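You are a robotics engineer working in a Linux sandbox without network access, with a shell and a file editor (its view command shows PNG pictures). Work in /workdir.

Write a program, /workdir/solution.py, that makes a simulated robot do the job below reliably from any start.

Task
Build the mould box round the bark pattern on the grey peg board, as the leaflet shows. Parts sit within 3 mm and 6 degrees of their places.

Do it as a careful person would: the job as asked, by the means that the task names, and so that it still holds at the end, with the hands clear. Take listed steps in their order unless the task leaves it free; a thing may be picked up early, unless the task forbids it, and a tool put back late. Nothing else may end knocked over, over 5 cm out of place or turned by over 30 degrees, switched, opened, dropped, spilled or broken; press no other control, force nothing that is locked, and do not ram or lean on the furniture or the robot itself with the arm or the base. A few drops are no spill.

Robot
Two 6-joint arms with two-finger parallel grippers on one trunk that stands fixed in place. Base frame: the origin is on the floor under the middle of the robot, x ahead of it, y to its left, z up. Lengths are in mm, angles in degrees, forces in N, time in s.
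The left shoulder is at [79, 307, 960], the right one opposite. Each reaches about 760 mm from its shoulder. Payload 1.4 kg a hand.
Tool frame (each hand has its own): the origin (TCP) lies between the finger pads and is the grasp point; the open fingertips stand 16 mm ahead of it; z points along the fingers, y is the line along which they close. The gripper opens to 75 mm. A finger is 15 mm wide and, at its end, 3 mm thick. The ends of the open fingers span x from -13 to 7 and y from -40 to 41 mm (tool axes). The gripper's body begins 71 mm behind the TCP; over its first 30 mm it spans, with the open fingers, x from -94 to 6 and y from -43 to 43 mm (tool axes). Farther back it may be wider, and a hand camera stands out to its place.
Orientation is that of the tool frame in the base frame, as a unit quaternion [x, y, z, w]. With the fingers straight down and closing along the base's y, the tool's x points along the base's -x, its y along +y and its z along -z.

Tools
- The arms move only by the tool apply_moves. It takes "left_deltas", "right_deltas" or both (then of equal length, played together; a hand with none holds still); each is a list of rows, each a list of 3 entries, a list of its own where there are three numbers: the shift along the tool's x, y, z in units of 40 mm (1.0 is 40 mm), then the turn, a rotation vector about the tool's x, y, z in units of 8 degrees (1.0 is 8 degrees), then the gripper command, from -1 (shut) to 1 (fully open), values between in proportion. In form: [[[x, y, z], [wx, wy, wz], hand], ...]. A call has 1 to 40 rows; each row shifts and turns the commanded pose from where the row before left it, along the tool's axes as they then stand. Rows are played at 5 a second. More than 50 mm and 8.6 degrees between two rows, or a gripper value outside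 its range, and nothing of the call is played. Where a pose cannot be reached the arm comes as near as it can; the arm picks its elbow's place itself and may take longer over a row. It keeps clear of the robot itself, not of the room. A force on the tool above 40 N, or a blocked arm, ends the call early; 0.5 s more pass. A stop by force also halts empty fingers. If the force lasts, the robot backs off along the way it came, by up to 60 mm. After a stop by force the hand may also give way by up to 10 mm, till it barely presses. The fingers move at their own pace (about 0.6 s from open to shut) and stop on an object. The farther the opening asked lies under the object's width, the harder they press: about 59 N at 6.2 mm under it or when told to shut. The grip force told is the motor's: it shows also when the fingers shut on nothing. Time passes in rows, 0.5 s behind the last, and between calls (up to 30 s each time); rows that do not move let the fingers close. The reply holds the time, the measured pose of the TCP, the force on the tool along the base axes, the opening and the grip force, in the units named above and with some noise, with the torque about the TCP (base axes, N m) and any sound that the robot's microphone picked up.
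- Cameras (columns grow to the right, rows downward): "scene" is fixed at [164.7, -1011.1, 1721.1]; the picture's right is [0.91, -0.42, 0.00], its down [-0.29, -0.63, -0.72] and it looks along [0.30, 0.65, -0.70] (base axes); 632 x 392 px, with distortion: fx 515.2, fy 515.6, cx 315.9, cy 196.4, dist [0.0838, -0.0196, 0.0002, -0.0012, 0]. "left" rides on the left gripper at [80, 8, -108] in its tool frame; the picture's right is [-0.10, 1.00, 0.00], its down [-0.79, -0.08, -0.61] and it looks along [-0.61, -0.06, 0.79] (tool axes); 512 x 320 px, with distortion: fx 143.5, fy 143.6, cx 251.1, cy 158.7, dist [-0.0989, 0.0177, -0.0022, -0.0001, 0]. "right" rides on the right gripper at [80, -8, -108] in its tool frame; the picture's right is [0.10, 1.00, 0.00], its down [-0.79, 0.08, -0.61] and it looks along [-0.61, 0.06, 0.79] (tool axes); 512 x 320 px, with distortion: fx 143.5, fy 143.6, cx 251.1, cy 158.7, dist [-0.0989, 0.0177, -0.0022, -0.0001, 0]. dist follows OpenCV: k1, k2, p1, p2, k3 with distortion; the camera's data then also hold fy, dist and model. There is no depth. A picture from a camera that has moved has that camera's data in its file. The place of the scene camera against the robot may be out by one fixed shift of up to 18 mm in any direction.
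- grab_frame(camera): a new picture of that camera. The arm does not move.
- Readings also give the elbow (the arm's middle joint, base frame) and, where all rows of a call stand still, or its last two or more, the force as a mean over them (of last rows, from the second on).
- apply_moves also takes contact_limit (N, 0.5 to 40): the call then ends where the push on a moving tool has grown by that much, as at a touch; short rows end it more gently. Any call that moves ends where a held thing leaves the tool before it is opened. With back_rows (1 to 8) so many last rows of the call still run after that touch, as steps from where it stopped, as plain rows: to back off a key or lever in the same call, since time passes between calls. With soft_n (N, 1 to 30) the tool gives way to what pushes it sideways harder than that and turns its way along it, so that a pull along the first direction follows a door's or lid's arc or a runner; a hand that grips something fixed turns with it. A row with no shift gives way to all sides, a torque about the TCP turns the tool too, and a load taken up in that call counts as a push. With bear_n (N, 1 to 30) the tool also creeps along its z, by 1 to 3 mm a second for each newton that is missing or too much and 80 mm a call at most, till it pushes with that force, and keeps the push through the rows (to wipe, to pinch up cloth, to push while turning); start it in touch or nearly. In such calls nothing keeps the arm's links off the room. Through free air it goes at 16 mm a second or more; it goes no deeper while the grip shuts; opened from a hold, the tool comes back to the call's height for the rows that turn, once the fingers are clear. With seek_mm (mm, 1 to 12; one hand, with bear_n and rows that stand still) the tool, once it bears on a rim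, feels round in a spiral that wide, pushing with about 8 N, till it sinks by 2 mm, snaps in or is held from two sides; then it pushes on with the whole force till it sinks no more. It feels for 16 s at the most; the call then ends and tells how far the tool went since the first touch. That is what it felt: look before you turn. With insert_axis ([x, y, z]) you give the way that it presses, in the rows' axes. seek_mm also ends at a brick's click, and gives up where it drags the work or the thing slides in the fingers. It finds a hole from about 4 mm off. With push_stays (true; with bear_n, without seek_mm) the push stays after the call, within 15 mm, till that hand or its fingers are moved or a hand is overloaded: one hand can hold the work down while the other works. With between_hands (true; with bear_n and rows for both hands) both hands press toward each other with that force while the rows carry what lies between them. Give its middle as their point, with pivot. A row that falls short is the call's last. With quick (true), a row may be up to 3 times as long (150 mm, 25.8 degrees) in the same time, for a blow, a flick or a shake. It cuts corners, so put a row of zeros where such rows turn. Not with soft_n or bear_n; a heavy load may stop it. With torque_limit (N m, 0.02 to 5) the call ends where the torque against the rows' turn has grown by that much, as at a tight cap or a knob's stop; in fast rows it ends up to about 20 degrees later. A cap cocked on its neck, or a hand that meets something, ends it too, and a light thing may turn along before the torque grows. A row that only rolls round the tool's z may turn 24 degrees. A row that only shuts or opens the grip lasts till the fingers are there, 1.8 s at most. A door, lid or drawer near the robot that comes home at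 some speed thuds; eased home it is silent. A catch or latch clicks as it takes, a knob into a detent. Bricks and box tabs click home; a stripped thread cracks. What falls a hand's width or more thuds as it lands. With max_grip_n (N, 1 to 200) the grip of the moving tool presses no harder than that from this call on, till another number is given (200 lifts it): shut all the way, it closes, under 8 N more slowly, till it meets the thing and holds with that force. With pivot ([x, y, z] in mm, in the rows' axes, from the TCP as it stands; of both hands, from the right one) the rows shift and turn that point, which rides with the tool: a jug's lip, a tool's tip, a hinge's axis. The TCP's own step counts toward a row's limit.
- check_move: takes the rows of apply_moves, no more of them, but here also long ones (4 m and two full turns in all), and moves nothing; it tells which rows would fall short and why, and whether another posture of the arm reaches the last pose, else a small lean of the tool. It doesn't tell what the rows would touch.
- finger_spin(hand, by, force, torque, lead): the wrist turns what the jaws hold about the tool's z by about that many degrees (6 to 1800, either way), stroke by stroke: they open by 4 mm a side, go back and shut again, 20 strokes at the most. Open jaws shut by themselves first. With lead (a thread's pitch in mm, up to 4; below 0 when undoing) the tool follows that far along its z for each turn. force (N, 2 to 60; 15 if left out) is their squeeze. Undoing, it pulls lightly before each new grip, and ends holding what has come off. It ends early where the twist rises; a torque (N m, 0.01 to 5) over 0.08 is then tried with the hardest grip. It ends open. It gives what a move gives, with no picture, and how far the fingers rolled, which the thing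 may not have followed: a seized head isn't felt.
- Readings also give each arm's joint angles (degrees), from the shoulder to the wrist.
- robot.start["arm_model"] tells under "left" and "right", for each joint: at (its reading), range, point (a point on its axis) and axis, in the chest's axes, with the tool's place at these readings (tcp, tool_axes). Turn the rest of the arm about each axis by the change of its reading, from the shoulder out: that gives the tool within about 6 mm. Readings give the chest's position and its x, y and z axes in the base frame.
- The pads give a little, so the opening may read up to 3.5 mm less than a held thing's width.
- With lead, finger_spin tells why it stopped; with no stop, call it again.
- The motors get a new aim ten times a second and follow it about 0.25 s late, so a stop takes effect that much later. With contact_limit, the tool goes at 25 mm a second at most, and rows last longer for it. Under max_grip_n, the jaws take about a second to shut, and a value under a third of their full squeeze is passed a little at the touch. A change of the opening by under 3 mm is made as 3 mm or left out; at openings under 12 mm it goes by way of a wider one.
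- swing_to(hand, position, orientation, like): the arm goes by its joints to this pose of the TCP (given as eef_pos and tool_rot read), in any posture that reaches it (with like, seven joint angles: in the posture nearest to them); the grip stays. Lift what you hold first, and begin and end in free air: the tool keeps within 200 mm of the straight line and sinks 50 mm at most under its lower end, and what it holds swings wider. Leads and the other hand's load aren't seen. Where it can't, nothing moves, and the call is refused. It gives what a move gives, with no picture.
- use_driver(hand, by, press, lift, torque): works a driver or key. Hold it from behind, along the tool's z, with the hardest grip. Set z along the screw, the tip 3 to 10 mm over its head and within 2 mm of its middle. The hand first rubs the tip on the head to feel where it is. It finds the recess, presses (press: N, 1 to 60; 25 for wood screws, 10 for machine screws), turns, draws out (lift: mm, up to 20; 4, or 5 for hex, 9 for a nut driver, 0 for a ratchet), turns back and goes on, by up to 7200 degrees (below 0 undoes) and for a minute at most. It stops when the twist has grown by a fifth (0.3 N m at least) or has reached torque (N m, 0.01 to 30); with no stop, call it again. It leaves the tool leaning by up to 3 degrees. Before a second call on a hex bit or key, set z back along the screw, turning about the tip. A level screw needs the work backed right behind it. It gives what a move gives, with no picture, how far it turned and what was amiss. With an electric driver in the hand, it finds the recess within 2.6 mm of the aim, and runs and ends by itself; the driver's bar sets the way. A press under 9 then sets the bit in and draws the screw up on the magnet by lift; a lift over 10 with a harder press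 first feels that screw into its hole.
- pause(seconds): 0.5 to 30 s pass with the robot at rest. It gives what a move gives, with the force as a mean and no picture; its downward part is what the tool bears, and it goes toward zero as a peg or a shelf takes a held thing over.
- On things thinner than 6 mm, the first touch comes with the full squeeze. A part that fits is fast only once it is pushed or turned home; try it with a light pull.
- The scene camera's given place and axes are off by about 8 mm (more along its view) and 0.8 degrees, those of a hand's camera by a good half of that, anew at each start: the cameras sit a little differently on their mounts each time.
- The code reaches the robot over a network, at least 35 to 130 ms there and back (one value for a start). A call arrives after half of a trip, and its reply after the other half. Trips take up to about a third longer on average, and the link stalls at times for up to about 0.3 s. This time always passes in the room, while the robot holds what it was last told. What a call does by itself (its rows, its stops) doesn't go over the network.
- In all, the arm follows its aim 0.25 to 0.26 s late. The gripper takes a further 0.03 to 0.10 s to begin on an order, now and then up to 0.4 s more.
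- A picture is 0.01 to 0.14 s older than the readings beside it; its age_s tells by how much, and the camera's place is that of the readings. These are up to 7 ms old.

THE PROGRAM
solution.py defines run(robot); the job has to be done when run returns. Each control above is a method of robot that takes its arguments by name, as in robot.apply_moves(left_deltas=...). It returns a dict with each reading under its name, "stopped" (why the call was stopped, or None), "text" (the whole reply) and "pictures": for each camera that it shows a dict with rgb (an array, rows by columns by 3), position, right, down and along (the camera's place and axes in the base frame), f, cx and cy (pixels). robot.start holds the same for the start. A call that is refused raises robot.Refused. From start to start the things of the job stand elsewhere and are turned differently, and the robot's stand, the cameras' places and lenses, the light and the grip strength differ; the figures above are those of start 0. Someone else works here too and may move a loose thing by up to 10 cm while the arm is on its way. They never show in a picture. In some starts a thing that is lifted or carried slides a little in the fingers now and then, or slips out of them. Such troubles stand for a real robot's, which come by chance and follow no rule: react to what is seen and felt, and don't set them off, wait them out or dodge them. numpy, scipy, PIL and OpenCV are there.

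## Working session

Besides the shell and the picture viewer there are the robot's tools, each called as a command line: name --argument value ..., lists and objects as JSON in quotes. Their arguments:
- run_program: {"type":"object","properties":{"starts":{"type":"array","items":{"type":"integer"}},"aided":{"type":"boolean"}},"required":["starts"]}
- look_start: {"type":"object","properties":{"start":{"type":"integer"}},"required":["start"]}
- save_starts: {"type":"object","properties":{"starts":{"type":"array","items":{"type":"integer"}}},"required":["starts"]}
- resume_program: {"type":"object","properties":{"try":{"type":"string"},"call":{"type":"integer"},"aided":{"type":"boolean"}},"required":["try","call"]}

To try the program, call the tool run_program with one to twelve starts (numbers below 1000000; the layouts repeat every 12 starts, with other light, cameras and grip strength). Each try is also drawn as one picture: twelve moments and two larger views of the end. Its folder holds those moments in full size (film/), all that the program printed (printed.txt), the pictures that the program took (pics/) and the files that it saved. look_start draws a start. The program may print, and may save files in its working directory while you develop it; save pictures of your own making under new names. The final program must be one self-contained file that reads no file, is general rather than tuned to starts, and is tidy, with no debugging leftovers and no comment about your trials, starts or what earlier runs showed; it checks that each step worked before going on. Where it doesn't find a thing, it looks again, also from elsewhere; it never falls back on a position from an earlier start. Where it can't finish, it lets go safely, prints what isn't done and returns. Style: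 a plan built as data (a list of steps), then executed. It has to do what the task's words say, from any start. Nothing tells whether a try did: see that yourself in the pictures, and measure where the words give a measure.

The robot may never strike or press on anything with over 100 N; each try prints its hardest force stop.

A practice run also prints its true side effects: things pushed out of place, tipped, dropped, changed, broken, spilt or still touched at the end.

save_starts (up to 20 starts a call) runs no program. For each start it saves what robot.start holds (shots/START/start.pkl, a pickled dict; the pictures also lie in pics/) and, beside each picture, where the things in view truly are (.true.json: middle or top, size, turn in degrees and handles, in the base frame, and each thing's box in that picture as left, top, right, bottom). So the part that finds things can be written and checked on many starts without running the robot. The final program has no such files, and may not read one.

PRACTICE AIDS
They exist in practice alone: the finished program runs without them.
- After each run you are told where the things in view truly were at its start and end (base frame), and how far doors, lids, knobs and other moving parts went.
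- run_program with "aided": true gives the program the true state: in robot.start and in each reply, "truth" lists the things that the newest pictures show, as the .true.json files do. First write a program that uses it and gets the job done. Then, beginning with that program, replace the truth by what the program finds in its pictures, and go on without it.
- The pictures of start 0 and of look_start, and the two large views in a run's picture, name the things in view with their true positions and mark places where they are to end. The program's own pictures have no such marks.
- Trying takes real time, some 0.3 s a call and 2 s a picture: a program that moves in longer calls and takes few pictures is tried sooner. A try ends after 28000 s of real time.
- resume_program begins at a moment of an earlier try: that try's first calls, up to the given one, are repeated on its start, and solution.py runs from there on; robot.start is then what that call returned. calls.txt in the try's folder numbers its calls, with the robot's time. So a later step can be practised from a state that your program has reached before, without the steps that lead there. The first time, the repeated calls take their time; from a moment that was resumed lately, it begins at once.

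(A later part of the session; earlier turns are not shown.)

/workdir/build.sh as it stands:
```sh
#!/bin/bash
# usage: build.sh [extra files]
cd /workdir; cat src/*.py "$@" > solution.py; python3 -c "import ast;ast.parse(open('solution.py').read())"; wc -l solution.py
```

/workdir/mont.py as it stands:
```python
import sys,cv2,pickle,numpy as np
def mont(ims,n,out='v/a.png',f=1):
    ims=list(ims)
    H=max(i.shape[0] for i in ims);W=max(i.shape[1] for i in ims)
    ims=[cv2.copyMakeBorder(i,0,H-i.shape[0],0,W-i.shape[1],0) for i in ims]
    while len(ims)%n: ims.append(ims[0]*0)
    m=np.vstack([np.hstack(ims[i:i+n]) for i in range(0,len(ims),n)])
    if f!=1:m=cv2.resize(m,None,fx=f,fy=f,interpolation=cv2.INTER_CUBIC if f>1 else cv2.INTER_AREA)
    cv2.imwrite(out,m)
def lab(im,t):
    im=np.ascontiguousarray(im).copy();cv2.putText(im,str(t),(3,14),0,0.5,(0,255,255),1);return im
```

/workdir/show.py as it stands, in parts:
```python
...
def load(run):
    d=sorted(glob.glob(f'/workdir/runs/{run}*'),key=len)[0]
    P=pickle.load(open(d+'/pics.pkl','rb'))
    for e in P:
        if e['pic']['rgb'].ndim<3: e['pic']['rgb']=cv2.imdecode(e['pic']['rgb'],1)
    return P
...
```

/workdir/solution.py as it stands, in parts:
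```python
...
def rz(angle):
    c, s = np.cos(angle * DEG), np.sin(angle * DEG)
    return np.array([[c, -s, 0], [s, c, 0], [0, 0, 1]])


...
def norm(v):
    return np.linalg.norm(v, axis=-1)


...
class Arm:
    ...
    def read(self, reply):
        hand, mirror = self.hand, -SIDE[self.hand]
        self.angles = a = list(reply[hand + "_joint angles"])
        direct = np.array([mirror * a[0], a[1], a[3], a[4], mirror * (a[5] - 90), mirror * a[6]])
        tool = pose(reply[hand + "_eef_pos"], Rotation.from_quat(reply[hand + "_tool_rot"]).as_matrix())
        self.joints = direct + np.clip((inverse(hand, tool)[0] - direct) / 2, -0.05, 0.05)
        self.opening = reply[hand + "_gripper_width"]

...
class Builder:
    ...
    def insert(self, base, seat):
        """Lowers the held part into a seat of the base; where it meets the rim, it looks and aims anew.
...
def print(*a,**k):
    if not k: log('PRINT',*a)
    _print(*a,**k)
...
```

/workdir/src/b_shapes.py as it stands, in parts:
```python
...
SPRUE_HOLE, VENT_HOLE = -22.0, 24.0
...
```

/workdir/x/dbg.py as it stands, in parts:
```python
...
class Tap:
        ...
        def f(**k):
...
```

View /workdir/runs/029_start110/film/08_528s.png

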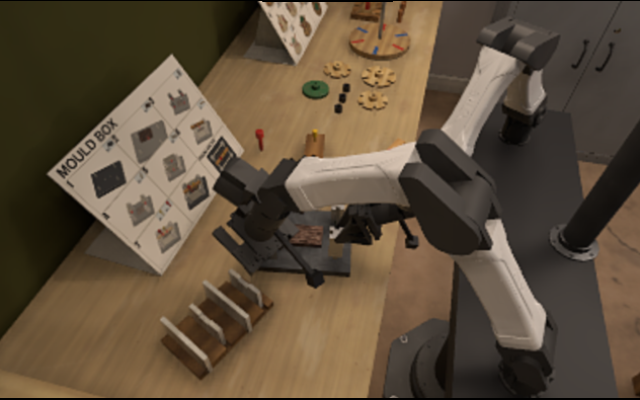

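```bash
cd /workdir; grep -h "blocked\|force" runs/027_start88/printed.txt runs/028_start98/printed.txt | cut -c1-200; n=$(grep -n '!!' runs/027_start88/debug.txt | head -1 | cut -d: -f1); sed -n "$((n-5)),$((n+3))p" runs/027_start88/debug.txt | cut -c1-170; grep -h "pitch 6[05]>6[05]" runs/02[6-9]_*/debug.txt | grep "41[0-9]\.[0-9]* *9" | cut -c1-150
```

```text
Setback: the right arm stopped in row 2 (right hand): the force on the tool passed its limit at 40 N (the readings are from after the stop); the commanded pose is now the measured one.
Setback: the right arm stopped in row 5 (right hand): the force on the tool passed its limit at 40 N (the readings are from after the stop); the commanded pose is now the measured one.
[278 399s]   pic 67 r board0:0.79   
[278 399s]     board [585.6  45.8 737.6] yaw 24 tilt 0 tool [538.5 -31.2 779.9] yaw -155 tilt 156 [([583.0, 44.0, 762.0], 25.0, 0)]
[279 400s]   pressed [-5.7 -3.   0.6] lag [ -0.7   4.3  -1.5 -21.3   2.1   1.1] F [-20.1, -8.8, 17.5] open 9.8
[281 401s]   pic 68 r board0:0.79   
[281 401s]     board [585.7  45.8 737.6] yaw 25 tilt 0 tool [538.6 -31.1 780. ] yaw -155 tilt 156 [([583.0, 44.0, 762.0], 25.0, 0)]
[282 403s]    !! stopped in row 2 (right hand): the force on the tool passed its limit at 40 N (the readings are from after the stop); the commanded pose is now the measu
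[284 405s] PRINT Setback: the right arm stopped in row 2 (right hand): the force on the tool passed its limit at 40 N (the readings are from after the stop); the commande
[290 413s]   pic 69 r   
[294 419s]   pic 70 r   
[308 447s] PICK post12 right [ 692.1 -114.8  740.1] yaw -30 tilt 0 pitch 65>65 tcp [  0.  -10.   60.6] cost 14.4 -> [414.3  96.9 761.7] yaw -79 tilt 0
[310 455s] PICK post12 right [ 689.5 -114.7  739.8] yaw -30 tilt 0 pitch 65>65 tcp [  0.  -10.   60.6] cost 13.2 -> [411.   95.1 761.2] yaw -79 tilt 0
```

```bash
cd /workdir; ./build.sh; cp solution.py final_v1.py; head -32 solution.py; echo ...; grep -n -i "debug\|tuned\|layout\|trial\|earlier\|pickle\|open(\|truth\|TODO\|time\." solution.py; awk 'length>120' solution.py | wc -l; python3 -m pyflakes solution.py 2>&1 | head; python3 -c "import solution; print(len(solution.PLAN))"; grep -n "#" solution.py | grep -v "# ---" | cut -c1-150
```

```text
2437 solution.py
"""Builds the mould box of the leaflet on the peg board.

The hand cameras find the parts and fit edge models to them.  Every fit feeds one Kalman
filter that holds the poses of the parts and the errors of both arms, so the arms are
calibrated while they work.  Lengths are in mm and angles in degrees.
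"""
from collections import Counter
from copy import copy
from dataclasses import dataclass, replace
from functools import cache
from itertools import product

import cv2
import numpy as np
from scipy.optimize import linear_sum_assignment
from scipy.spatial.transform import Rotation

# ---------------------------------------------------------------------------- poses

DEG = np.pi / 180
UP = np.array([0.0, 0.0, 1.0])
EYE = np.eye(4)


class Failure(Exception):
    """An action did not have the result it should have."""


def rx(angle):
    c, s = np.cos(angle * DEG), np.sin(angle * DEG)
    return np.array([[1, 0, 0], [0, c, -s], [0, s, c]])

...
1525:        """The easiest way to set a thing down far from some points, on one of the sides (the earlier the better)."""
0
python3.13: No module named pyflakes
11
404:# A finger's outline as its camera sees it: tool x, distance outward from the pad, tool z.
664:# How far a joint's command leads before the joint overcomes its friction.
666:# An arm's true joint angles differ from the readings by: a fixed offset, sag under gravity, backlash against
667:# the motion, backlash with gravity, a share of the angle itself, flex under a push, and a rest that changes
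668:# with the posture.
677:# Its shoulder is a little off and tilted, and this largely cancels the joints' errors at the fingertips.
900:# The hand's corners and its camera, the room they need, and the front and top of the robot's trunk.
1346:# The bench beside the table and the things on it: how far beyond the table's edge, and how much higher.
1976:# For each kind of part: what it sits on, and its poses there.
1986:# Where the hands look over the table from: x, y, z, yaw and pitch.
2097:        parts = [thing for thing in self.world.of_kind(*SEATS) if thing.kind != "pattern"]  # the box hides the pattern
```

run_program --starts '[120,121,122,123,124,125,126,127,128,129,130,131]'

```text
start 120: the program ran to its end; ended at 943 s after 644 calls; force stops 0; side effects: none; picture: runs/030_start120/film.png
truly, at the start (base frame, mm): peg board middle [482.0, -165.0, 762.0], turned 96.0 degrees; corner post middle [685.0, -340.0, 773.0], turned -38.0 degrees; corner post middle [657.0, -135.0, 773.0], turned -63.0 degrees; corner post middle [764.0, -420.0, 773.0], turned 170.0 degrees; corner post middle [414.0, -518.0, 773.0], turned -83.0 degrees; long mould wall middle [561.0, 221.0, 777.0], turned -2.0 degrees; notched mould wall middle [559.0, 171.0, 777.0], turned -2.0 degrees; long mould wall middle [558.0, 121.0, 777.0], turned -2.0 degrees; notched mould wall middle [556.0, 71.0, 777.0], turned -2.0 degrees; bark pattern middle [410.0, 51.0, 749.0], turned 124.0 degrees; wooden bridge middle [397.0, -391.0, 750.0], turned 78.0 degrees; sprue pin middle [698.0, -235.0, 774.0], turned 170.0 degrees; vent pin middle [501.0, -403.0, 779.0], turned -109.0 degrees; silicone beaker middle [465.0, 440.0, 918.0], turned -90.0 degrees;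 air filter middle [465.0, 365.0, 896.0], turned -90.0 degrees; blue pump valve middle [555.0, 380.0, 905.0], turned -90.0 degrees
truly, at the end (base frame, mm): peg board middle [482.0, -165.0, 762.0], turned 96.0 degrees; corner post middle [539.0, -229.0, 795.0], turned 95.0 degrees; corner post middle [440.0, -240.0, 795.0], turned 6.0 degrees; corner post middle [425.0, -100.0, 795.0], turned -84.0 degrees; corner post middle [524.0, -89.0, 795.0], turned -174.0 degrees; long mould wall middle [432.0, -170.0, 793.0], turned -84.0 degrees; notched mould wall middle [475.0, -95.0, 793.0], turned 6.0 degrees; long mould wall middle [532.0, -160.0, 793.0], turned -84.0 degrees; notched mould wall middle [490.0, -234.0, 793.0], turned 6.0 degrees; bark pattern middle [482.0, -164.0, 771.0], turned 96.0 degrees; wooden bridge middle [482.0, -163.0, 820.0], turned -84.0 degrees; sprue pin middle [480.0, -141.0, 814.0], turned -137.0 degrees; vent pin middle [484.0, -187.0, 814.0], turned -120.0 degrees; air filter middle [465.0, 365.0, 896.0], turned -90.0 degrees; silicone beaker middle [465.0, 440.0, 918.0], turned -90.0 degrees; blue pump valve middle [555.0, 380.0, 905.0], turned -90.0 degrees
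The mould box is built.

start 121: the program ran to its end; ended at 874 s after 651 calls; force stops 0; side effects: none; picture: runs/030_start121/film.png
truly, at the start (base frame, mm): peg board middle [389.0, -177.0, 762.0], turned -16.0 degrees; corner post middle [487.0, -411.0, 773.0], turned 166.0 degrees; corner post middle [584.0, -526.0, 773.0], turned -52.0 degrees; corner post middle [626.0, -71.0, 773.0], turned 148.0 degrees; corner post middle [628.0, -299.0, 773.0], turned -12.0 degrees; long mould wall middle [545.0, 205.0, 777.0], turned 5.0 degrees; notched mould wall middle [550.0, 155.0, 777.0], turned 5.0 degrees; long mould wall middle [554.0, 105.0, 777.0], turned 5.0 degrees; notched mould wall middle [559.0, 55.0, 777.0], turned 5.0 degrees; bark pattern middle [362.0, 95.0, 749.0], turned 1.0 degrees; wooden bridge middle [308.0, -470.0, 750.0], turned -100.0 degrees; sprue pin middle [384.0, -519.0, 774.0], turned 142.0 degrees; vent pin middle [381.0, -416.0, 779.0], turned -85.0 degrees; silicone beaker middle [365.0, 440.0, 918.0], turned -90.0 degrees; air filter middle [365.0, 365.0, 896.0], turned -90.0 degrees; blue pump valve middle [455.0, 380.0, 905.0], turned -90.0 degrees
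truly, at the end (base frame, mm): peg board middle [389.0, -176.0, 762.0], turned -16.0 degrees; corner post middle [337.0, -109.0, 795.0], turned -106.0 degrees; corner post middle [308.0, -205.0, 795.0], turned -17.0 degrees; corner post middle [471.0, -148.0, 795.0], turned 164.0 degrees; corner post middle [443.0, -244.0, 795.0], turned 74.0 degrees; long mould wall middle [404.0, -128.0, 793.0], turned -17.0 degrees; notched mould wall middle [322.0, -158.0, 793.0], turned -106.0 degrees; long mould wall middle [376.0, -225.0, 793.0], turned -16.0 degrees; notched mould wall middle [457.0, -197.0, 793.0], turned 74.0 degrees; bark pattern middle [390.0, -176.0, 771.0], turned -16.0 degrees; wooden bridge middle [390.0, -178.0, 820.0], turned -16.0 degrees; sprue pin middle [369.0, -172.0, 814.0], turned -173.0 degrees; vent pin middle [413.0, -185.0, 814.0], turned -57.0 degrees; air filter middle [365.0, 365.0, 896.0], turned -90.0 degrees; silicone beaker middle [365.0, 440.0, 918.0], turned -90.0 degrees; blue pump valve middle [455.0, 380.0, 905.0], turned -90.0 degrees
Setback: the right arm stopped in row 4 (right hand): the held thing left the tool; the commanded pose is now the measured one.
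Setback: the long wall has slid in the fingers.
The mould box is built.

start 122: the program ran to its end; ended at 672 s after 446 calls; force stops 0; side effects: none; picture: runs/030_start122/film.png
truly, at the start (base frame, mm): peg board middle [523.0, 39.0, 762.0], turned 176.0 degrees; corner post middle [565.0, -116.0, 773.0], turned 34.0 degrees; corner post middle [438.0, -215.0, 773.0], turned 77.0 degrees; corner post middle [432.0, -270.0, 773.0], turned 6.0 degrees; corner post middle [686.0, -115.0, 773.0], turned -30.0 degrees; long mould wall middle [628.0, 363.0, 777.0], turned -24.0 degrees; notched mould wall middle [607.0, 317.0, 777.0], turned -24.0 degrees; long mould wall middle [586.0, 272.0, 777.0], turned -24.0 degrees; notched mould wall middle [566.0, 226.0, 777.0], turned -24.0 degrees; bark pattern middle [401.0, 202.0, 749.0], turned -30.0 degrees; wooden bridge middle [354.0, -262.0, 750.0], turned 67.0 degrees; sprue pin middle [693.0, -214.0, 774.0], turned 131.0 degrees; vent pin middle [550.0, -252.0, 779.0], turned -79.0 degrees; small slotted disc middle [436.0, -515.0, 752.0], turned -73.0 degrees; wall rack middle [597.0, 294.0, 750.0], turned -114.0 degrees; large slotted disc middle [441.0, -645.0, 752.0], turned -90.0 degrees
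truly, at the end (base frame, mm): peg board middle [491.0, 59.0, 762.0], turned -168.0 degrees; corner post middle [533.0, -141.0, 774.0], turned 180.0 degrees; corner post middle [432.0, -4.0, 795.0], turned 12.0 degrees; corner post middle [570.0, 24.0, 795.0], turned 101.0 degrees; corner post middle [412.0, 94.0, 795.0], turned -79.0 degrees; long mould wall middle [628.0, 363.0, 777.0], turned -24.0 degrees; notched mould wall middle [607.0, 317.0, 777.0], turned -24.0 degrees; long mould wall middle [586.0, 272.0, 777.0], turned -24.0 degrees; notched mould wall middle [566.0, 226.0, 777.0], turned -24.0 degrees; bark pattern middle [491.0, 58.0, 771.0], turned 12.0 degrees; wooden bridge middle [354.0, -262.0, 750.0], turned 67.0 degrees; sprue pin middle [693.0, -214.0, 774.0], turned 131.0 degrees; vent pin middle [550.0, -256.0, 779.0], turned -79.0 degrees; air filter middle [416.0, 565.0, 896.0], turned -90.0 degrees; small slotted disc middle [436.0, -515.0, 752.0], turned -73.0 degrees; silicone beaker middle [416.0, 640.0, 918.0], turned -90.0 degrees
Setback: the pattern has slid in the fingers.
Setback: the right arm stopped in row 5 (right hand): the held thing left the tool; the commanded pose is now the measured one.
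Setback: no hand can take the post as it seems to lie.
Setback: the post is not where it was.
Stopping: no hand has a way to go on.
Not done: set the four posts on their pegs; slide the notched walls into the grooves; slide the long walls into the grooves; lay the bridge in the notches; put the sprue pin in the red hole; put the vent pin in the yellow hole; check the box from three sides.

start 123: the program ran to its end; ended at 908 s after 663 calls; force stops 0; side effects: none; picture: runs/030_start123/film.png
truly, at the start (base frame, mm): peg board middle [496.0, -110.0, 762.0], turned -89.0 degrees; corner post middle [621.0, -148.0, 773.0], turned 70.0 degrees; corner post middle [581.0, -403.0, 773.0], turned -100.0 degrees; corner post middle [337.0, -133.0, 773.0], turned 45.0 degrees; corner post middle [641.0, -213.0, 773.0], turned -37.0 degrees; long mould wall middle [538.0, 222.0, 777.0], turned 1.0 degrees; notched mould wall middle [539.0, 172.0, 777.0], turned 1.0 degrees; long mould wall middle [539.0, 122.0, 777.0], turned 1.0 degrees; notched mould wall middle [540.0, 72.0, 777.0], turned 1.0 degrees; bark pattern middle [421.0, 227.0, 749.0], turned 175.0 degrees; wooden bridge middle [619.0, -276.0, 750.0], turned 171.0 degrees; sprue pin middle [675.0, -26.0, 774.0], turned 11.0 degrees; vent pin middle [431.0, -340.0, 779.0], turned -95.0 degrees; silicone beaker middle [415.0, 490.0, 918.0], turned -90.0 degrees; air filter middle [415.0, 415.0, 896.0], turned -90.0 degrees; pin block middle [434.0, -311.0, 758.0], turned -95.0 degrees
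truly, at the end (base frame, mm): peg board middle [496.0, -110.0, 762.0], turned -89.0 degrees; corner post middle [545.0, -39.0, 795.0], turned -179.0 degrees; corner post middle [444.0, -40.0, 795.0], turned -89.0 degrees; corner post middle [548.0, -179.0, 795.0], turned 91.0 degrees; corner post middle [448.0, -180.0, 795.0], turned 2.0 degrees; long mould wall middle [446.0, -110.0, 793.0], turned -89.0 degrees; notched mould wall middle [496.0, -39.0, 793.0], turned 1.0 degrees; long mould wall middle [547.0, -108.0, 793.0], turned 91.0 degrees; notched mould wall middle [498.0, -179.0, 793.0], turned 1.0 degrees; bark pattern middle [496.0, -110.0, 771.0], turned 91.0 degrees; wooden bridge middle [497.0, -110.0, 820.0], turned -89.0 degrees; sprue pin middle [497.0, -89.0, 814.0], turned -33.0 degrees; vent pin middle [498.0, -134.0, 814.0], turned -100.0 degrees; air filter middle [415.0, 415.0, 896.0], turned -90.0 degrees; silicone beaker middle [415.0, 490.0, 918.0], turned -90.0 degrees; blue pump valve middle [505.0, 430.0, 905.0], turned -90.0 degrees
The mould box is built.

start 124: the program ran to its end; ended at 1257 s after 865 calls; force stops 0; side effects: none; picture: runs/030_start124/film.png
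truly, at the start (base frame, mm): peg board middle [627.0, 35.0, 762.0], turned 5.0 degrees; corner post middle [640.0, -259.0, 773.0], turned 49.0 degrees; corner post middle [467.0, -7.0, 773.0], turned 67.0 degrees; corner post middle [521.0, -331.0, 773.0], turned 121.0 degrees; corner post middle [752.0, -262.0, 773.0], turned -56.0 degrees; long mould wall middle [586.0, 332.0, 777.0], turned -25.0 degrees; notched mould wall middle [565.0, 287.0, 777.0], turned -25.0 degrees; long mould wall middle [544.0, 241.0, 777.0], turned -25.0 degrees; notched mould wall middle [523.0, 196.0, 777.0], turned -25.0 degrees; bark pattern middle [388.0, 286.0, 749.0], turned 76.0 degrees; wooden bridge middle [667.0, -92.0, 750.0], turned 178.0 degrees; sprue pin middle [553.0, -174.0, 774.0], turned -82.0 degrees; vent pin middle [416.0, -152.0, 779.0], turned -85.0 degrees; wall rack middle [555.0, 264.0, 750.0], turned -115.0 degrees; small slotted disc middle [486.0, -515.0, 752.0], turned -73.0 degrees; air filter middle [466.0, 565.0, 896.0], turned -90.0 degrees
truly, at the end (base frame, mm): peg board middle [587.0, 43.0, 762.0], turned 24.0 degrees; corner post middle [672.0, 26.0, 795.0], turned 114.0 degrees; corner post middle [544.0, -31.0, 795.0], turned 24.0 degrees; corner post middle [631.0, 118.0, 795.0], turned -156.0 degrees; corner post middle [503.0, 61.0, 795.0], turned -65.0 degrees; long mould wall middle [568.0, 89.0, 793.0], turned 24.0 degrees; notched mould wall middle [652.0, 71.0, 793.0], turned -66.0 degrees; long mould wall middle [608.0, -2.0, 793.0], turned -156.0 degrees; notched mould wall middle [524.0, 14.0, 793.0], turned -66.0 degrees; bark pattern middle [588.0, 44.0, 771.0], turned 24.0 degrees; wooden bridge middle [589.0, 43.0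, 820.0], turned -156.0 degrees; sprue pin middle [610.0, 52.0, 814.0], turned -109.0 degrees; vent pin middle [568.0, 33.0, 814.0], turned -29.0 degrees; air filter middle [466.0, 565.0, 896.0], turned -90.0 degrees; silicone beaker middle [466.0, 640.0, 918.0], turned -90.0 degrees; small slotted disc middle [486.0, -515.0, 752.0], turned -73.0 degrees
The mould box is built.

start 125: the program ran to its end; ended at 899 s after 657 calls; force stops 0; side effects: none; picture: runs/030_start125/film.png
truly, at the start (base frame, mm): peg board middle [507.0, -82.0, 762.0], turned -84.0 degrees; corner post middle [365.0, -182.0, 773.0], turned 72.0 degrees; corner post middle [585.0, -497.0, 773.0], turned -87.0 degrees; corner post middle [694.0, -126.0, 773.0], turned 43.0 degrees; corner post middle [641.0, -315.0, 773.0], turned -87.0 degrees; long mould wall middle [544.0, 224.0, 777.0], turned -6.0 degrees; notched mould wall middle [539.0, 175.0, 777.0], turned -6.0 degrees; long mould wall middle [534.0, 125.0, 777.0], turned -6.0 degrees; notched mould wall middle [528.0, 75.0, 777.0], turned -6.0 degrees; bark pattern middle [389.0, 258.0, 749.0], turned 174.0 degrees; wooden bridge middle [497.0, -417.0, 750.0], turned -176.0 degrees; sprue pin middle [700.0, -269.0, 774.0], turned 179.0 degrees; vent pin middle [393.0, -331.0, 779.0], turned -118.0 degrees; pin block middle [407.0, -304.0, 758.0], turned -118.0 degrees; air filter middle [415.0, 415.0, 896.0], turned -90.0 degrees; wall rack middle [536.0, 150.0, 750.0], turned -96.0 degrees
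truly, at the end (base frame, mm): peg board middle [507.0, -82.0, 762.0], turned -84.0 degrees; corner post middle [549.0, -6.0, 795.0], turned -174.0 degrees; corner post middle [465.0, -156.0, 795.0], turned 6.0 degrees; corner post middle [564.0, -146.0, 795.0], turned 95.0 degrees; corner post middle [449.0, -17.0, 795.0], turned -84.0 degrees; long mould wall middle [457.0, -86.0, 793.0], turned -84.0 degrees; notched mould wall middle [500.0, -12.0, 793.0], turned 6.0 degrees; long mould wall middle [557.0, -77.0, 793.0], turned -84.0 degrees; notched mould wall middle [515.0, -151.0, 793.0], turned 6.0 degrees; bark pattern middle [507.0, -81.0, 771.0], turned 96.0 degrees; wooden bridge middle [508.0, -80.0, 820.0], turned -84.0 degrees; sprue pin middle [506.0, -58.0, 814.0], turned -106.0 degrees; vent pin middle [511.0, -104.0, 814.0], turned -124.0 degrees; air filter middle [415.0, 415.0, 896.0], turned -90.0 degrees; silicone beaker middle [415.0, 490.0, 918.0], turned -90.0 degrees; blue pump valve middle [505.0, 430.0, 905.0], turned -90.0 degrees
The mould box is built.

start 126: the program ran to its end; ended at 1080 s after 792 calls; force stops 0; side effects: none; picture: runs/030_start126/film.png
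truly, at the start (base frame, mm): peg board middle [576.0, -49.0, 762.0], turned -77.0 degrees; corner post middle [406.0, -212.0, 773.0], turned -150.0 degrees; corner post middle [670.0, -329.0, 773.0], turned -98.0 degrees; corner post middle [410.0, -130.0, 773.0], turned 157.0 degrees; corner post middle [686.0, -413.0, 773.0], turned -132.0 degrees; long mould wall middle [562.0, 268.0, 777.0], turned -9.0 degrees; notched mould wall middle [555.0, 218.0, 777.0], turned -9.0 degrees; long mould wall middle [547.0, 169.0, 777.0], turned -9.0 degrees; notched mould wall middle [540.0, 119.0, 777.0], turned -9.0 degrees; bark pattern middle [538.0, 347.0, 749.0], turned -8.0 degrees; wooden bridge middle [561.0, -431.0, 750.0], turned -8.0 degrees; sprue pin middle [587.0, -240.0, 774.0], turned 104.0 degrees; vent pin middle [490.0, -286.0, 779.0], turned -125.0 degrees; air filter middle [465.0, 465.0, 896.0], turned -90.0 degrees; silicone beaker middle [466.0, 540.0, 918.0], turned -90.0 degrees; blue pump valve middle [555.0, 480.0, 905.0], turned -90.0 degrees
truly, at the end (base frame, mm): peg board middle [538.0, -42.0, 762.0], turned -55.0 degrees; corner post middle [539.0, 44.0, 795.0], turned -145.0 degrees; corner post middle [537.0, -128.0, 795.0], turned 35.0 degrees; corner post middle [619.0, -71.0, 795.0], turned 125.0 degrees; corner post middle [457.0, -13.0, 795.0], turned -55.0 degrees; long mould wall middle [497.0, -71.0, 793.0], turned -56.0 degrees; notched mould wall middle [499.0, 16.0, 793.0], turned 35.0 degrees; long mould wall middle [580.0, -15.0, 793.0], turned -55.0 degrees; notched mould wall middle [579.0, -99.0, 793.0], turned 35.0 degrees; bark pattern middle [539.0, -42.0, 771.0], turned -55.0 degrees; wooden bridge middle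 [540.0, -43.0, 820.0], turned 125.0 degrees; sprue pin middle [553.0, -61.0, 814.0], turned 127.0 degrees; vent pin middle [526.0, -22.0, 814.0], turned -92.0 degrees; air filter middle [465.0, 465.0, 896.0], turned -90.0 degrees; silicone beaker middle [466.0, 540.0, 918.0], turned -90.0 degrees; blue pump valve middle [555.0, 480.0, 905.0], turned -90.0 degrees
The mould box is built.

start 127: the program ran to its end; ended at 962 s after 660 calls; force stops 0; side effects: none; picture: runs/030_start127/film.png
truly, at the start (base frame, mm): peg board middle [503.0, 24.0, 762.0], turned -92.0 degrees; corner post middle [527.0, -129.0, 773.0], turned 44.0 degrees; corner post middle [598.0, -372.0, 773.0], turned -171.0 degrees; corner post middle [636.0, -78.0, 773.0], turned -147.0 degrees; corner post middle [426.0, -120.0, 773.0], turned -38.0 degrees; long mould wall middle [581.0, 338.0, 777.0], turned -9.0 degrees; notched mould wall middle [573.0, 288.0, 777.0], turned -9.0 degrees; long mould wall middle [565.0, 239.0, 777.0], turned -9.0 degrees; notched mould wall middle [556.0, 190.0, 777.0], turned -9.0 degrees; bark pattern middle [428.0, 249.0, 749.0], turned 176.0 degrees; wooden bridge middle [532.0, -248.0, 750.0], turned 73.0 degrees; sprue pin middle [644.0, -131.0, 774.0], turned 131.0 degrees; vent pin middle [415.0, -281.0, 779.0], turned -96.0 degrees; air filter middle [416.0, 515.0, 896.0], turned -90.0 degrees; silicone beaker middle [416.0, 590.0, 918.0], turned -90.0 degrees; blue pump valve middle [506.0, 530.0, 905.0], turned -90.0 degrees
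truly, at the end (base frame, mm): peg board middle [503.0, 24.0, 762.0], turned -92.0 degrees; corner post middle [551.0, -48.0, 795.0], turned 88.0 degrees; corner post middle [555.0, 92.0, 795.0], turned 178.0 degrees; corner post middle [455.0, 95.0, 795.0], turned -91.0 degrees; corner post middle [451.0, -45.0, 795.0], turned -1.0 degrees; long mould wall middle [553.0, 21.0, 793.0], turned -91.0 degrees; notched mould wall middle [501.0, -46.0, 793.0], turned -2.0 degrees; long mould wall middle [453.0, 24.0, 793.0], turned -92.0 degrees; notched mould wall middle [504.0, 94.0, 793.0], turned -1.0 degrees; bark pattern middle [503.0, 23.0, 771.0], turned 88.0 degrees; wooden bridge middle [503.0, 25.0, 820.0], turned 89.0 degrees; sprue pin middle [503.0, 3.0, 814.0], turned -179.0 degrees; vent pin middle [504.0, 49.0, 814.0], turned -20.0 degrees; air filter middle [416.0, 515.0, 896.0], turned -90.0 degrees; silicone beaker middle [416.0, 590.0, 918.0], turned -90.0 degrees; blue pump valve middle [506.0, 530.0, 905.0], turned -90.0 degrees
Setback: the post is not where it was.
Setback: the long wall has slid in the fingers.
The mould box is built.

start 128: the program ran to its end; ended at 935 s after 648 calls; force stops 0; side effects: none; picture: runs/030_start128/film.png
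truly, at the start (base frame, mm): peg board middle [359.0, -168.0, 762.0], turned -80.0 degrees; corner post middle [553.0, -285.0, 773.0], turned 13.0 degrees; corner post middle [534.0, -459.0, 773.0], turned 117.0 degrees; corner post middle [546.0, -27.0, 773.0], turned 52.0 degrees; corner post middle [538.0, -351.0, 773.0], turned -141.0 degrees; long mould wall middle [536.0, 214.0, 777.0], turned -5.0 degrees; notched mould wall middle [531.0, 164.0, 777.0], turned -5.0 degrees; long mould wall middle [526.0, 114.0, 777.0], turned -5.0 degrees; notched mould wall middle [522.0, 64.0, 777.0], turned -5.0 degrees; bark pattern middle [525.0, -210.0, 749.0], turned -19.0 degrees; wooden bridge middle [305.0, -404.0, 750.0], turned 72.0 degrees; sprue pin middle [501.0, -515.0, 774.0], turned 86.0 degrees; vent pin middle [408.0, -454.0, 779.0], turned -81.0 degrees; air filter middle [365.0, 365.0, 896.0], turned -90.0 degrees; silicone beaker middle [365.0, 440.0, 918.0], turned -90.0 degrees; blue pump valve middle [455.0, 380.0, 905.0], turned -90.0 degrees
truly, at the end (base frame, mm): peg board middle [359.0, -168.0, 762.0], turned -80.0 degrees; corner post middle [396.0, -91.0, 795.0], turned -169.0 degrees; corner post middle [298.0, -108.0, 795.0], turned -81.0 degrees; corner post middle [420.0, -228.0, 795.0], turned 100.0 degrees; corner post middle [322.0, -246.0, 795.0], turned 10.0 degrees; long mould wall middle [310.0, -178.0, 793.0], turned -80.0 degrees; notched mould wall middle [347.0, -100.0, 793.0], turned 10.0 degrees; long mould wall middle [408.0, -159.0, 793.0], turned -80.0 degrees; notched mould wall middle [371.0, -237.0, 793.0], turned 10.0 degrees; bark pattern middle [359.0, -168.0, 771.0], turned 100.0 degrees; wooden bridge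 middle [359.0, -169.0, 820.0], turned -80.0 degrees; sprue pin middle [355.0, -147.0, 814.0], turned -173.0 degrees; vent pin middle [363.0, -194.0, 814.0], turned -2.0 degrees; air filter middle [365.0, 365.0, 896.0], turned -90.0 degrees; silicone beaker middle [365.0, 440.0, 918.0], turned -90.0 degrees; blue pump valve middle [455.0, 380.0, 905.0], turned -90.0 degrees
The mould box is built.

start 129: the program ran to its end; ended at 999 s after 719 calls; force stops 0; side effects: none; picture: runs/030_start129/film.png
truly, at the start (base frame, mm): peg board middle [495.0, -148.0, 762.0], turned -27.0 degrees; corner post middle [364.0, -498.0, 773.0], turned 139.0 degrees; corner post middle [416.0, -557.0, 773.0], turned 21.0 degrees; corner post middle [300.0, -214.0, 773.0], turned -6.0 degrees; corner post middle [595.0, -338.0, 773.0], turned 169.0 degrees; long mould wall middle [589.0, 170.0, 777.0], turned -38.0 degrees; notched mould wall middle [558.0, 131.0, 777.0], turned -38.0 degrees; long mould wall middle [527.0, 92.0, 777.0], turned -38.0 degrees; notched mould wall middle [496.0, 53.0, 777.0], turned -38.0 degrees; bark pattern middle [338.0, 68.0, 749.0], turned -97.0 degrees; wooden bridge middle [287.0, -349.0, 750.0], turned 90.0 degrees; sprue pin middle [322.0, -153.0, 774.0], turned -129.0 degrees; vent pin middle [424.0, -402.0, 779.0], turned -87.0 degrees; silicone beaker middle [365.0, 440.0, 918.0], turned -90.0 degrees; air filter middle [365.0, 365.0, 896.0], turned -90.0 degrees; blue pump valve middle [455.0, 380.0, 905.0], turned -90.0 degrees
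truly, at the end (base frame, mm): peg board middle [495.0, -148.0, 762.0], turned -27.0 degrees; corner post middle [455.0, -72.0, 795.0], turned -117.0 degrees; corner post middle [535.0, -225.0, 795.0], turned 63.0 degrees; corner post middle [410.0, -161.0, 795.0], turned -27.0 degrees; corner post middle [580.0, -135.0, 795.0], turned 153.0 degrees; long mould wall middle [518.0, -104.0, 793.0], turned -27.0 degrees; notched mould wall middle [432.0, -117.0, 793.0], turned -117.0 degrees; long mould wall middle [473.0, -193.0, 793.0], turned -27.0 degrees; notched mould wall middle [557.0, -180.0, 793.0], turned -117.0 degrees; bark pattern middle [494.0, -148.0, 771.0], turned 154.0 degrees; wooden bridge middle [495.0, -149.0, 820.0], turned 153.0 degrees; sprue pin middle [515.0, -159.0, 814.0], turned 127.0 degrees; vent pin middle [473.0, -138.0, 814.0], turned -83.0 degrees; air filter middle [365.0, 365.0, 896.0], turned -90.0 degrees; silicone beaker middle [365.0, 440.0, 918.0], turned -90.0 degrees; blue pump valve middle [455.0, 380.0, 905.0], turned -90.0 degrees
The mould box is built.

start 130: the program ran to its end; ended at 886 s after 652 calls; force stops 0; side effects: none; picture: runs/030_start130/film.png
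truly, at the start (base frame, mm): peg board middle [406.0, -167.0, 762.0], turned -82.0 degrees; corner post middle [262.0, -196.0, 773.0], turned 47.0 degrees; corner post middle [405.0, -492.0, 773.0], turned 55.0 degrees; corner post middle [554.0, -187.0, 773.0], turned 57.0 degrees; corner post middle [549.0, -313.0, 773.0], turned 144.0 degrees; long mould wall middle [520.0, 146.0, 777.0], turned -4.0 degrees; notched mould wall middle [517.0, 96.0, 777.0], turned -4.0 degrees; long mould wall middle [514.0, 47.0, 777.0], turned -4.0 degrees; notched mould wall middle [511.0, -3.0, 777.0], turned -4.0 degrees; bark pattern middle [381.0, 18.0, 749.0], turned 39.0 degrees; wooden bridge middle [338.0, -438.0, 750.0], turned 85.0 degrees; sprue pin middle [537.0, -135.0, 774.0], turned 118.0 degrees; vent pin middle [501.0, -451.0, 779.0], turned -70.0 degrees; silicone beaker middle [365.0, 440.0, 918.0], turned -90.0 degrees; air filter middle [365.0, 365.0, 896.0], turned -90.0 degrees; blue pump valve middle [455.0, 380.0, 905.0], turned -90.0 degrees
truly, at the end (base frame, mm): peg board middle [406.0, -167.0, 762.0], turned -82.0 degrees; corner post middle [446.0, -91.0, 795.0], turned -172.0 degrees; corner post middle [367.0, -244.0, 795.0], turned 9.0 degrees; corner post middle [466.0, -229.0, 795.0], turned 98.0 degrees; corner post middle [347.0, -105.0, 795.0], turned -82.0 degrees; long mould wall middle [357.0, -175.0, 793.0], turned -82.0 degrees; notched mould wall middle [396.0, -98.0, 793.0], turned 8.0 degrees; long mould wall middle [456.0, -160.0, 793.0], turned 99.0 degrees; notched mould wall middle [416.0, -236.0, 793.0], turned 8.0 degrees; bark pattern middle [406.0, -168.0, 771.0], turned 98.0 degrees; wooden bridge middle [406.0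, -168.0, 820.0], turned -82.0 degrees; sprue pin middle [403.0, -146.0, 814.0], turned 150.0 degrees; vent pin middle [410.0, -191.0, 814.0], turned -49.0 degrees; air filter middle [365.0, 365.0, 896.0], turned -90.0 degrees; silicone beaker middle [365.0, 440.0, 918.0], turned -90.0 degrees; blue pump valve middle [455.0, 380.0, 905.0], turned -90.0 degrees
The mould box is built.

start 131: the program ran to its end; ended at 1002 s after 717 calls; force stops 0; side effects: none; picture: runs/030_start131/film.png
truly, at the start (base frame, mm): peg board middle [468.0, -152.0, 762.0], turned -65.0 degrees; corner post middle [553.0, -344.0, 773.0], turned -100.0 degrees; corner post middle [612.0, -387.0, 773.0], turned -119.0 degrees; corner post middle [694.0, -491.0, 773.0], turned 154.0 degrees; corner post middle [644.0, -244.0, 773.0], turned -11.0 degrees; long mould wall middle [512.0, 176.0, 777.0], turned -1.0 degrees; notched mould wall middle [510.0, 126.0, 777.0], turned -1.0 degrees; long mould wall middle [509.0, 76.0, 777.0], turned -1.0 degrees; notched mould wall middle [508.0, 26.0, 777.0], turned -1.0 degrees; bark pattern middle [371.0, 185.0, 749.0], turned 170.0 degrees; wooden bridge middle [274.0, -85.0, 750.0], turned 76.0 degrees; sprue pin middle [322.0, -352.0, 774.0], turned 163.0 degrees; vent pin middle [483.0, -411.0, 779.0], turned -93.0 degrees; silicone beaker middle [365.0, 440.0, 918.0], turned -90.0 degrees; air filter middle [365.0, 365.0, 896.0], turned -90.0 degrees; blue pump valve middle [455.0, 380.0, 905.0], turned -90.0 degrees
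truly, at the end (base frame, mm): peg board middle [468.0, -152.0, 762.0], turned -65.0 degrees; corner post middle [544.0, -194.0, 795.0], turned 115.0 degrees; corner post middle [393.0, -109.0, 795.0], turned -65.0 degrees; corner post middle [484.0, -67.0, 795.0], turned -155.0 degrees; corner post middle [453.0, -237.0, 795.0], turned 25.0 degrees; long mould wall middle [514.0, -131.0, 793.0], turned -65.0 degrees; notched mould wall middle [439.0, -89.0, 793.0], turned 25.0 degrees; long mould wall middle [423.0, -174.0, 793.0], turned -65.0 degrees; notched mould wall middle [499.0, -215.0, 793.0], turned 25.0 degrees; bark pattern middle [468.0, -152.0, 771.0], turned 115.0 degrees; wooden bridge middle [469.0, -152.0, 820.0], turned -65.0 degrees; sprue pin middle [460.0, -132.0, 814.0], turned 144.0 degrees; vent pin middle [479.0, -173.0, 814.0], turned -40.0 degrees; air filter middle [365.0, 365.0, 896.0], turned -90.0 degrees; silicone beaker middle [365.0, 440.0, 918.0], turned -90.0 degrees; blue pump valve middle [455.0, 380.0, 905.0], turned -90.0 degrees
Setback: the left arm stopped in row 5 (left hand): the held thing left the tool; the commanded pose is now the measured one.
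Setback: the pattern has slid in the fingers.
Setback: the post has slid in the fingers.
Setback: the left arm stopped in row 5 (left hand): the held thing left the tool; the commanded pose is now the measured one.
The mould box is built.
```

```bash
cd /workdir; grep -n "SPRUE_HOLE\|LUG\|NOTCH" src/b_shapes.py | head; grep -n "def bridge" -A22 src/b_shapes.py; cat > acc.py <<'E'
import glob,pickle,sys,numpy as np
sys.path.insert(0,'/workdir')
from solution import *
rows=[]
for d in sorted(sum([glob.glob('runs/%s_*'%r) for r in sys.argv[1:]],[])):
    try: P=pickle.load(open(d+'/pics.pkl','rb'))
    except: continue
    if 'is built' not in open(d+'/printed.txt').read(): continue
    T={}
    for e in P[-3:]:
        g={}
        for t in e['truth'] or []: g.setdefault(t['name'],[]).append(t)
        for k,v in g.items():
            if len(v)>=len(T.get(k,[])): T[k]=v
    if not T: continue
    b=T['peg board'][0];posts=np.array([t['centre'][:2] for t in T['corner post']])
    if len(posts)<4: continue
    c=(posts.sum(0)+b['centre'][:2])/5;br=T['wooden bridge'][0];R=rz(b['yaw'])[:2,:2]
    loc=lambda t:(np.array(t['centre'][:2])-c)@R
    s=np.sign(loc(T['sprue pin'][0])[0]*SPRUE_HOLE)
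    e=[loc(br),loc(T['sprue pin'][0])-[s*SPRUE_HOLE,0],loc(T['vent pin'][0])-[s*VENT_HOLE,0]]
    rows.append([norm(x) for x in e]+list(R@e[0])+list(e[0])+list((e[1]-e[0])*s)+list((e[2]-e[0])*s))
    if max(rows[-1][:3])>2.2: print(d,np.round(e,1).tolist())
rows=np.array(rows);np.set_printoptions(precision=2,suppress=True);print(len(rows),'norms | bridge world | bridge local | sprue rel | vent rel\n',rows.mean(0),'\n',rows.std(0),'\n',abs(rows).max(0))
E
python3 acc.py 026 027 028 029
```

```text
98:BOARD_TOP, NOTCH_BOTTOM, LUG, PIN_NECK = 22.0, 54.0, 6.0, 51.0
100:SPRUE_HOLE, VENT_HOLE = -22.0, 24.0
122:    n, z = 12.6, NOTCH_BOTTOM
129:    edges = prism(rect(164, 24), LUG, 20, (1, 1, 0.6)) + drawn(circle(20.8, SPRUE_HOLE), 20)
130:    edges += drawn(circle(12.3, SPRUE_HOLE), 20, 1.5) + drawn(circle(6.4, VENT_HOLE), 20, 1.5)
131:    return Shape(edges, [box(164, 24, LUG, 20), box(6, 20, 0, LUG, -79), box(6, 20, 0, LUG, 79)])
128:def bridge_shape():
129-    edges = prism(rect(164, 24), LUG, 20, (1, 1, 0.6)) + drawn(circle(20.8, SPRUE_HOLE), 20)
130-    edges += drawn(circle(12.3, SPRUE_HOLE), 20, 1.5) + drawn(circle(6.4, VENT_HOLE), 20, 1.5)
131-    return Shape(edges, [box(164, 24, LUG, 20), box(6, 20, 0, LUG, -79), box(6, 20, 0, LUG, 79)])
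132-
133-
134-def pin_shape(head, shaft):
135-    edges = prism(circle(head), PIN_NECK, 68, smooth=range(16))
136-    edges += spindle([(0.55 * shaft, 0.3), (0.84 * shaft, 6), (shaft, 13), (shaft, PIN_NECK)])
137-    boxes = [box(head * 0.7, head * 0.7, PIN_NECK, 68), box(shaft * 0.7, shaft * 0.7, 0, PIN_NECK + 1)]
138-    return Shape(edges, boxes, box(head * 0.85, head * 0.85, 0, 68), (head - 0.55 * shaft) / 2 / PIN_NECK / DEG)
139-
140-
141-def plain_shape(length, width, height):
142-    return Shape(prism(rect(length, width), 0, height, (1, 1, 0.6)), [box(length, width, 0, height)])
143-
144-
145-SHAPES = {"board": board_shape(), "pattern": plain_shape(76, 52, 13.4), "post": post_shape(),
146-          "long wall": plain_shape(122, 9, 62), "notched wall": notched_wall_shape(), "bridge": bridge_shape(),
147-          "sprue pin": pin_shape(21.3, 11.2), "vent pin": pin_shape(13.5, 5.5),
148-          "pin block": plain_shape(120, 50, 36), "rack": plain_shape(194, 110, 19.5)}
149-
150-SIDES = rx(0), rx(90), ry(90), ry(-90), rx(-90), rx(180)
runs/027_start87 [[1.0, 0.8], [2.0, 1.1], [1.0, 1.4]]
runs/027_start89 [[-1.7, 1.2], [-1.8, 1.5], [-2.6, 0.8]]
runs/027_start91 [[-2.2, 0.9], [-2.2, 1.7], [-2.3, 1.1]]
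runs/028_start100 [[1.3, -0.6], [2.1, -0.9], [2.0, -1.2]]
runs/029_start110 [[-1.7, -0.5], [-1.6, -1.7], [-2.2, -0.8]]
runs/029_start112 [[2.0, 0.4], [2.8, -0.3], [1.8, 0.6]]
runs/029_start113 [[-1.7, 1.0], [-1.8, 1.3], [-1.5, 1.5]]
runs/029_start114 [[1.7, 0.8], [1.1, 2.0], [1.9, 1.2]]
29 norms | bridge world | bridge local | sprue rel | vent rel
 [ 1.26  1.57  1.51  0.73  0.13  0.03  0.25 -0.05 -0.02 -0.08  0.03] 
 [0.59 0.67 0.67 0.59 1.02 1.22 0.61 0.42 0.66 0.48 0.5 ] 
 [2.42 2.81 2.71 1.6  2.2  2.23 1.34 1.   1.27 1.   1.09]
```

View /workdir/runs/030_start122/film.png

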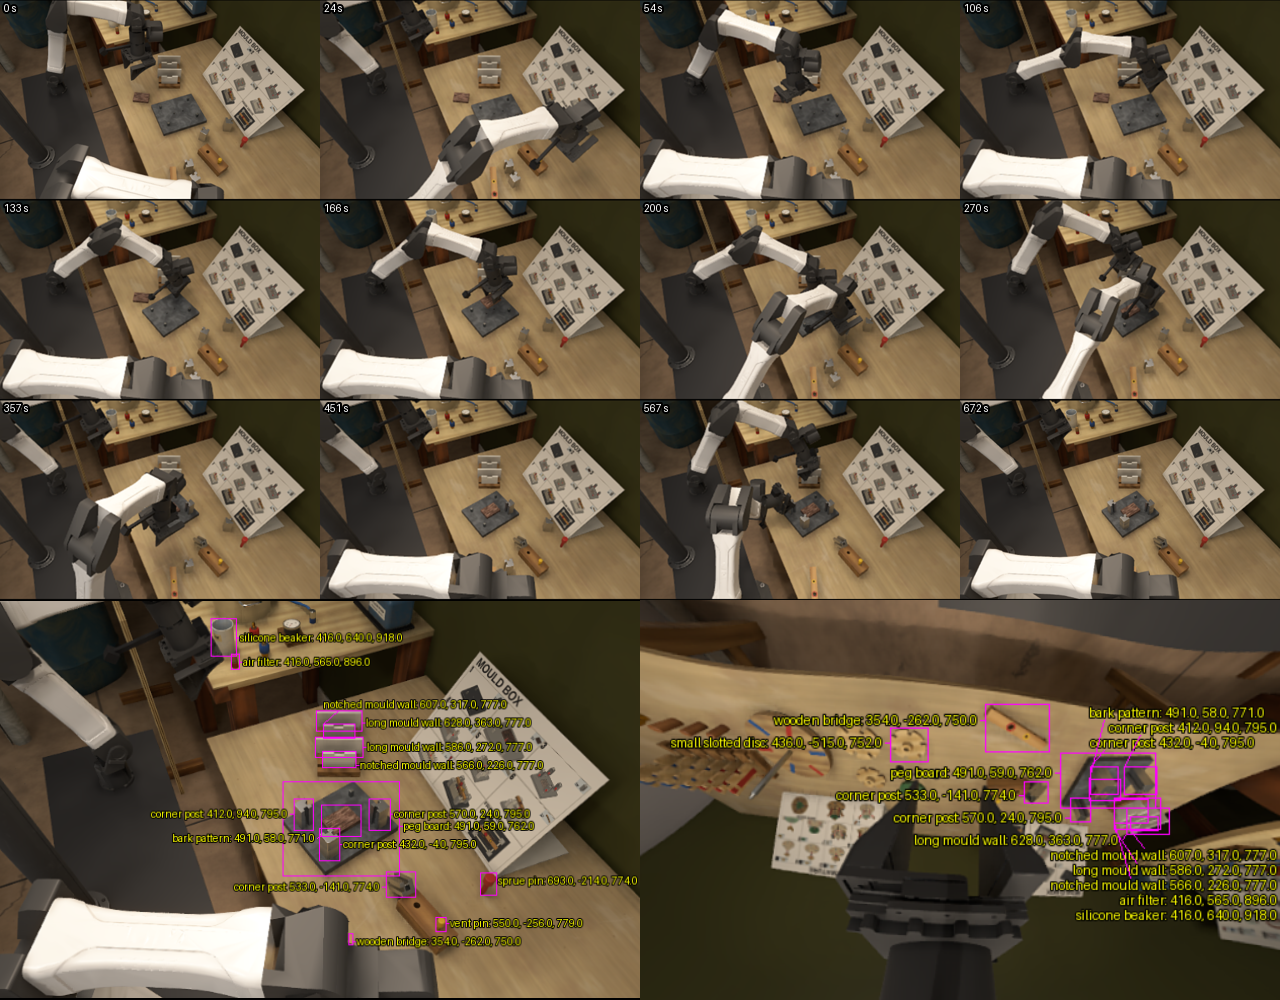

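```bash
cd /workdir; ls runs/030_start122/pics | grep png | tail -24 | tr '\n' ' '; python3 - <<'E'
from dev import *
fs=sorted(glob.glob('runs/030_start122/pics/*.png'))
mont([lab(cv2.imread(f),f[-14:-4]) for f in fs[-13:-1:2]],2)
E
```

```text
362_left.png 365_right.png 366_left.png 376_right.png 377_left.png 385_right.png 388_right.png 401_right.png 409_right.png 410_left.png 413_right.png 414_left.png 435_right.png 436_left.png 443_right.png 447_right.png 451_right.png 458_left.png 462_left.png 466_left.png 473_right.png 477_right.png 481_right.png 485_right.png 
```

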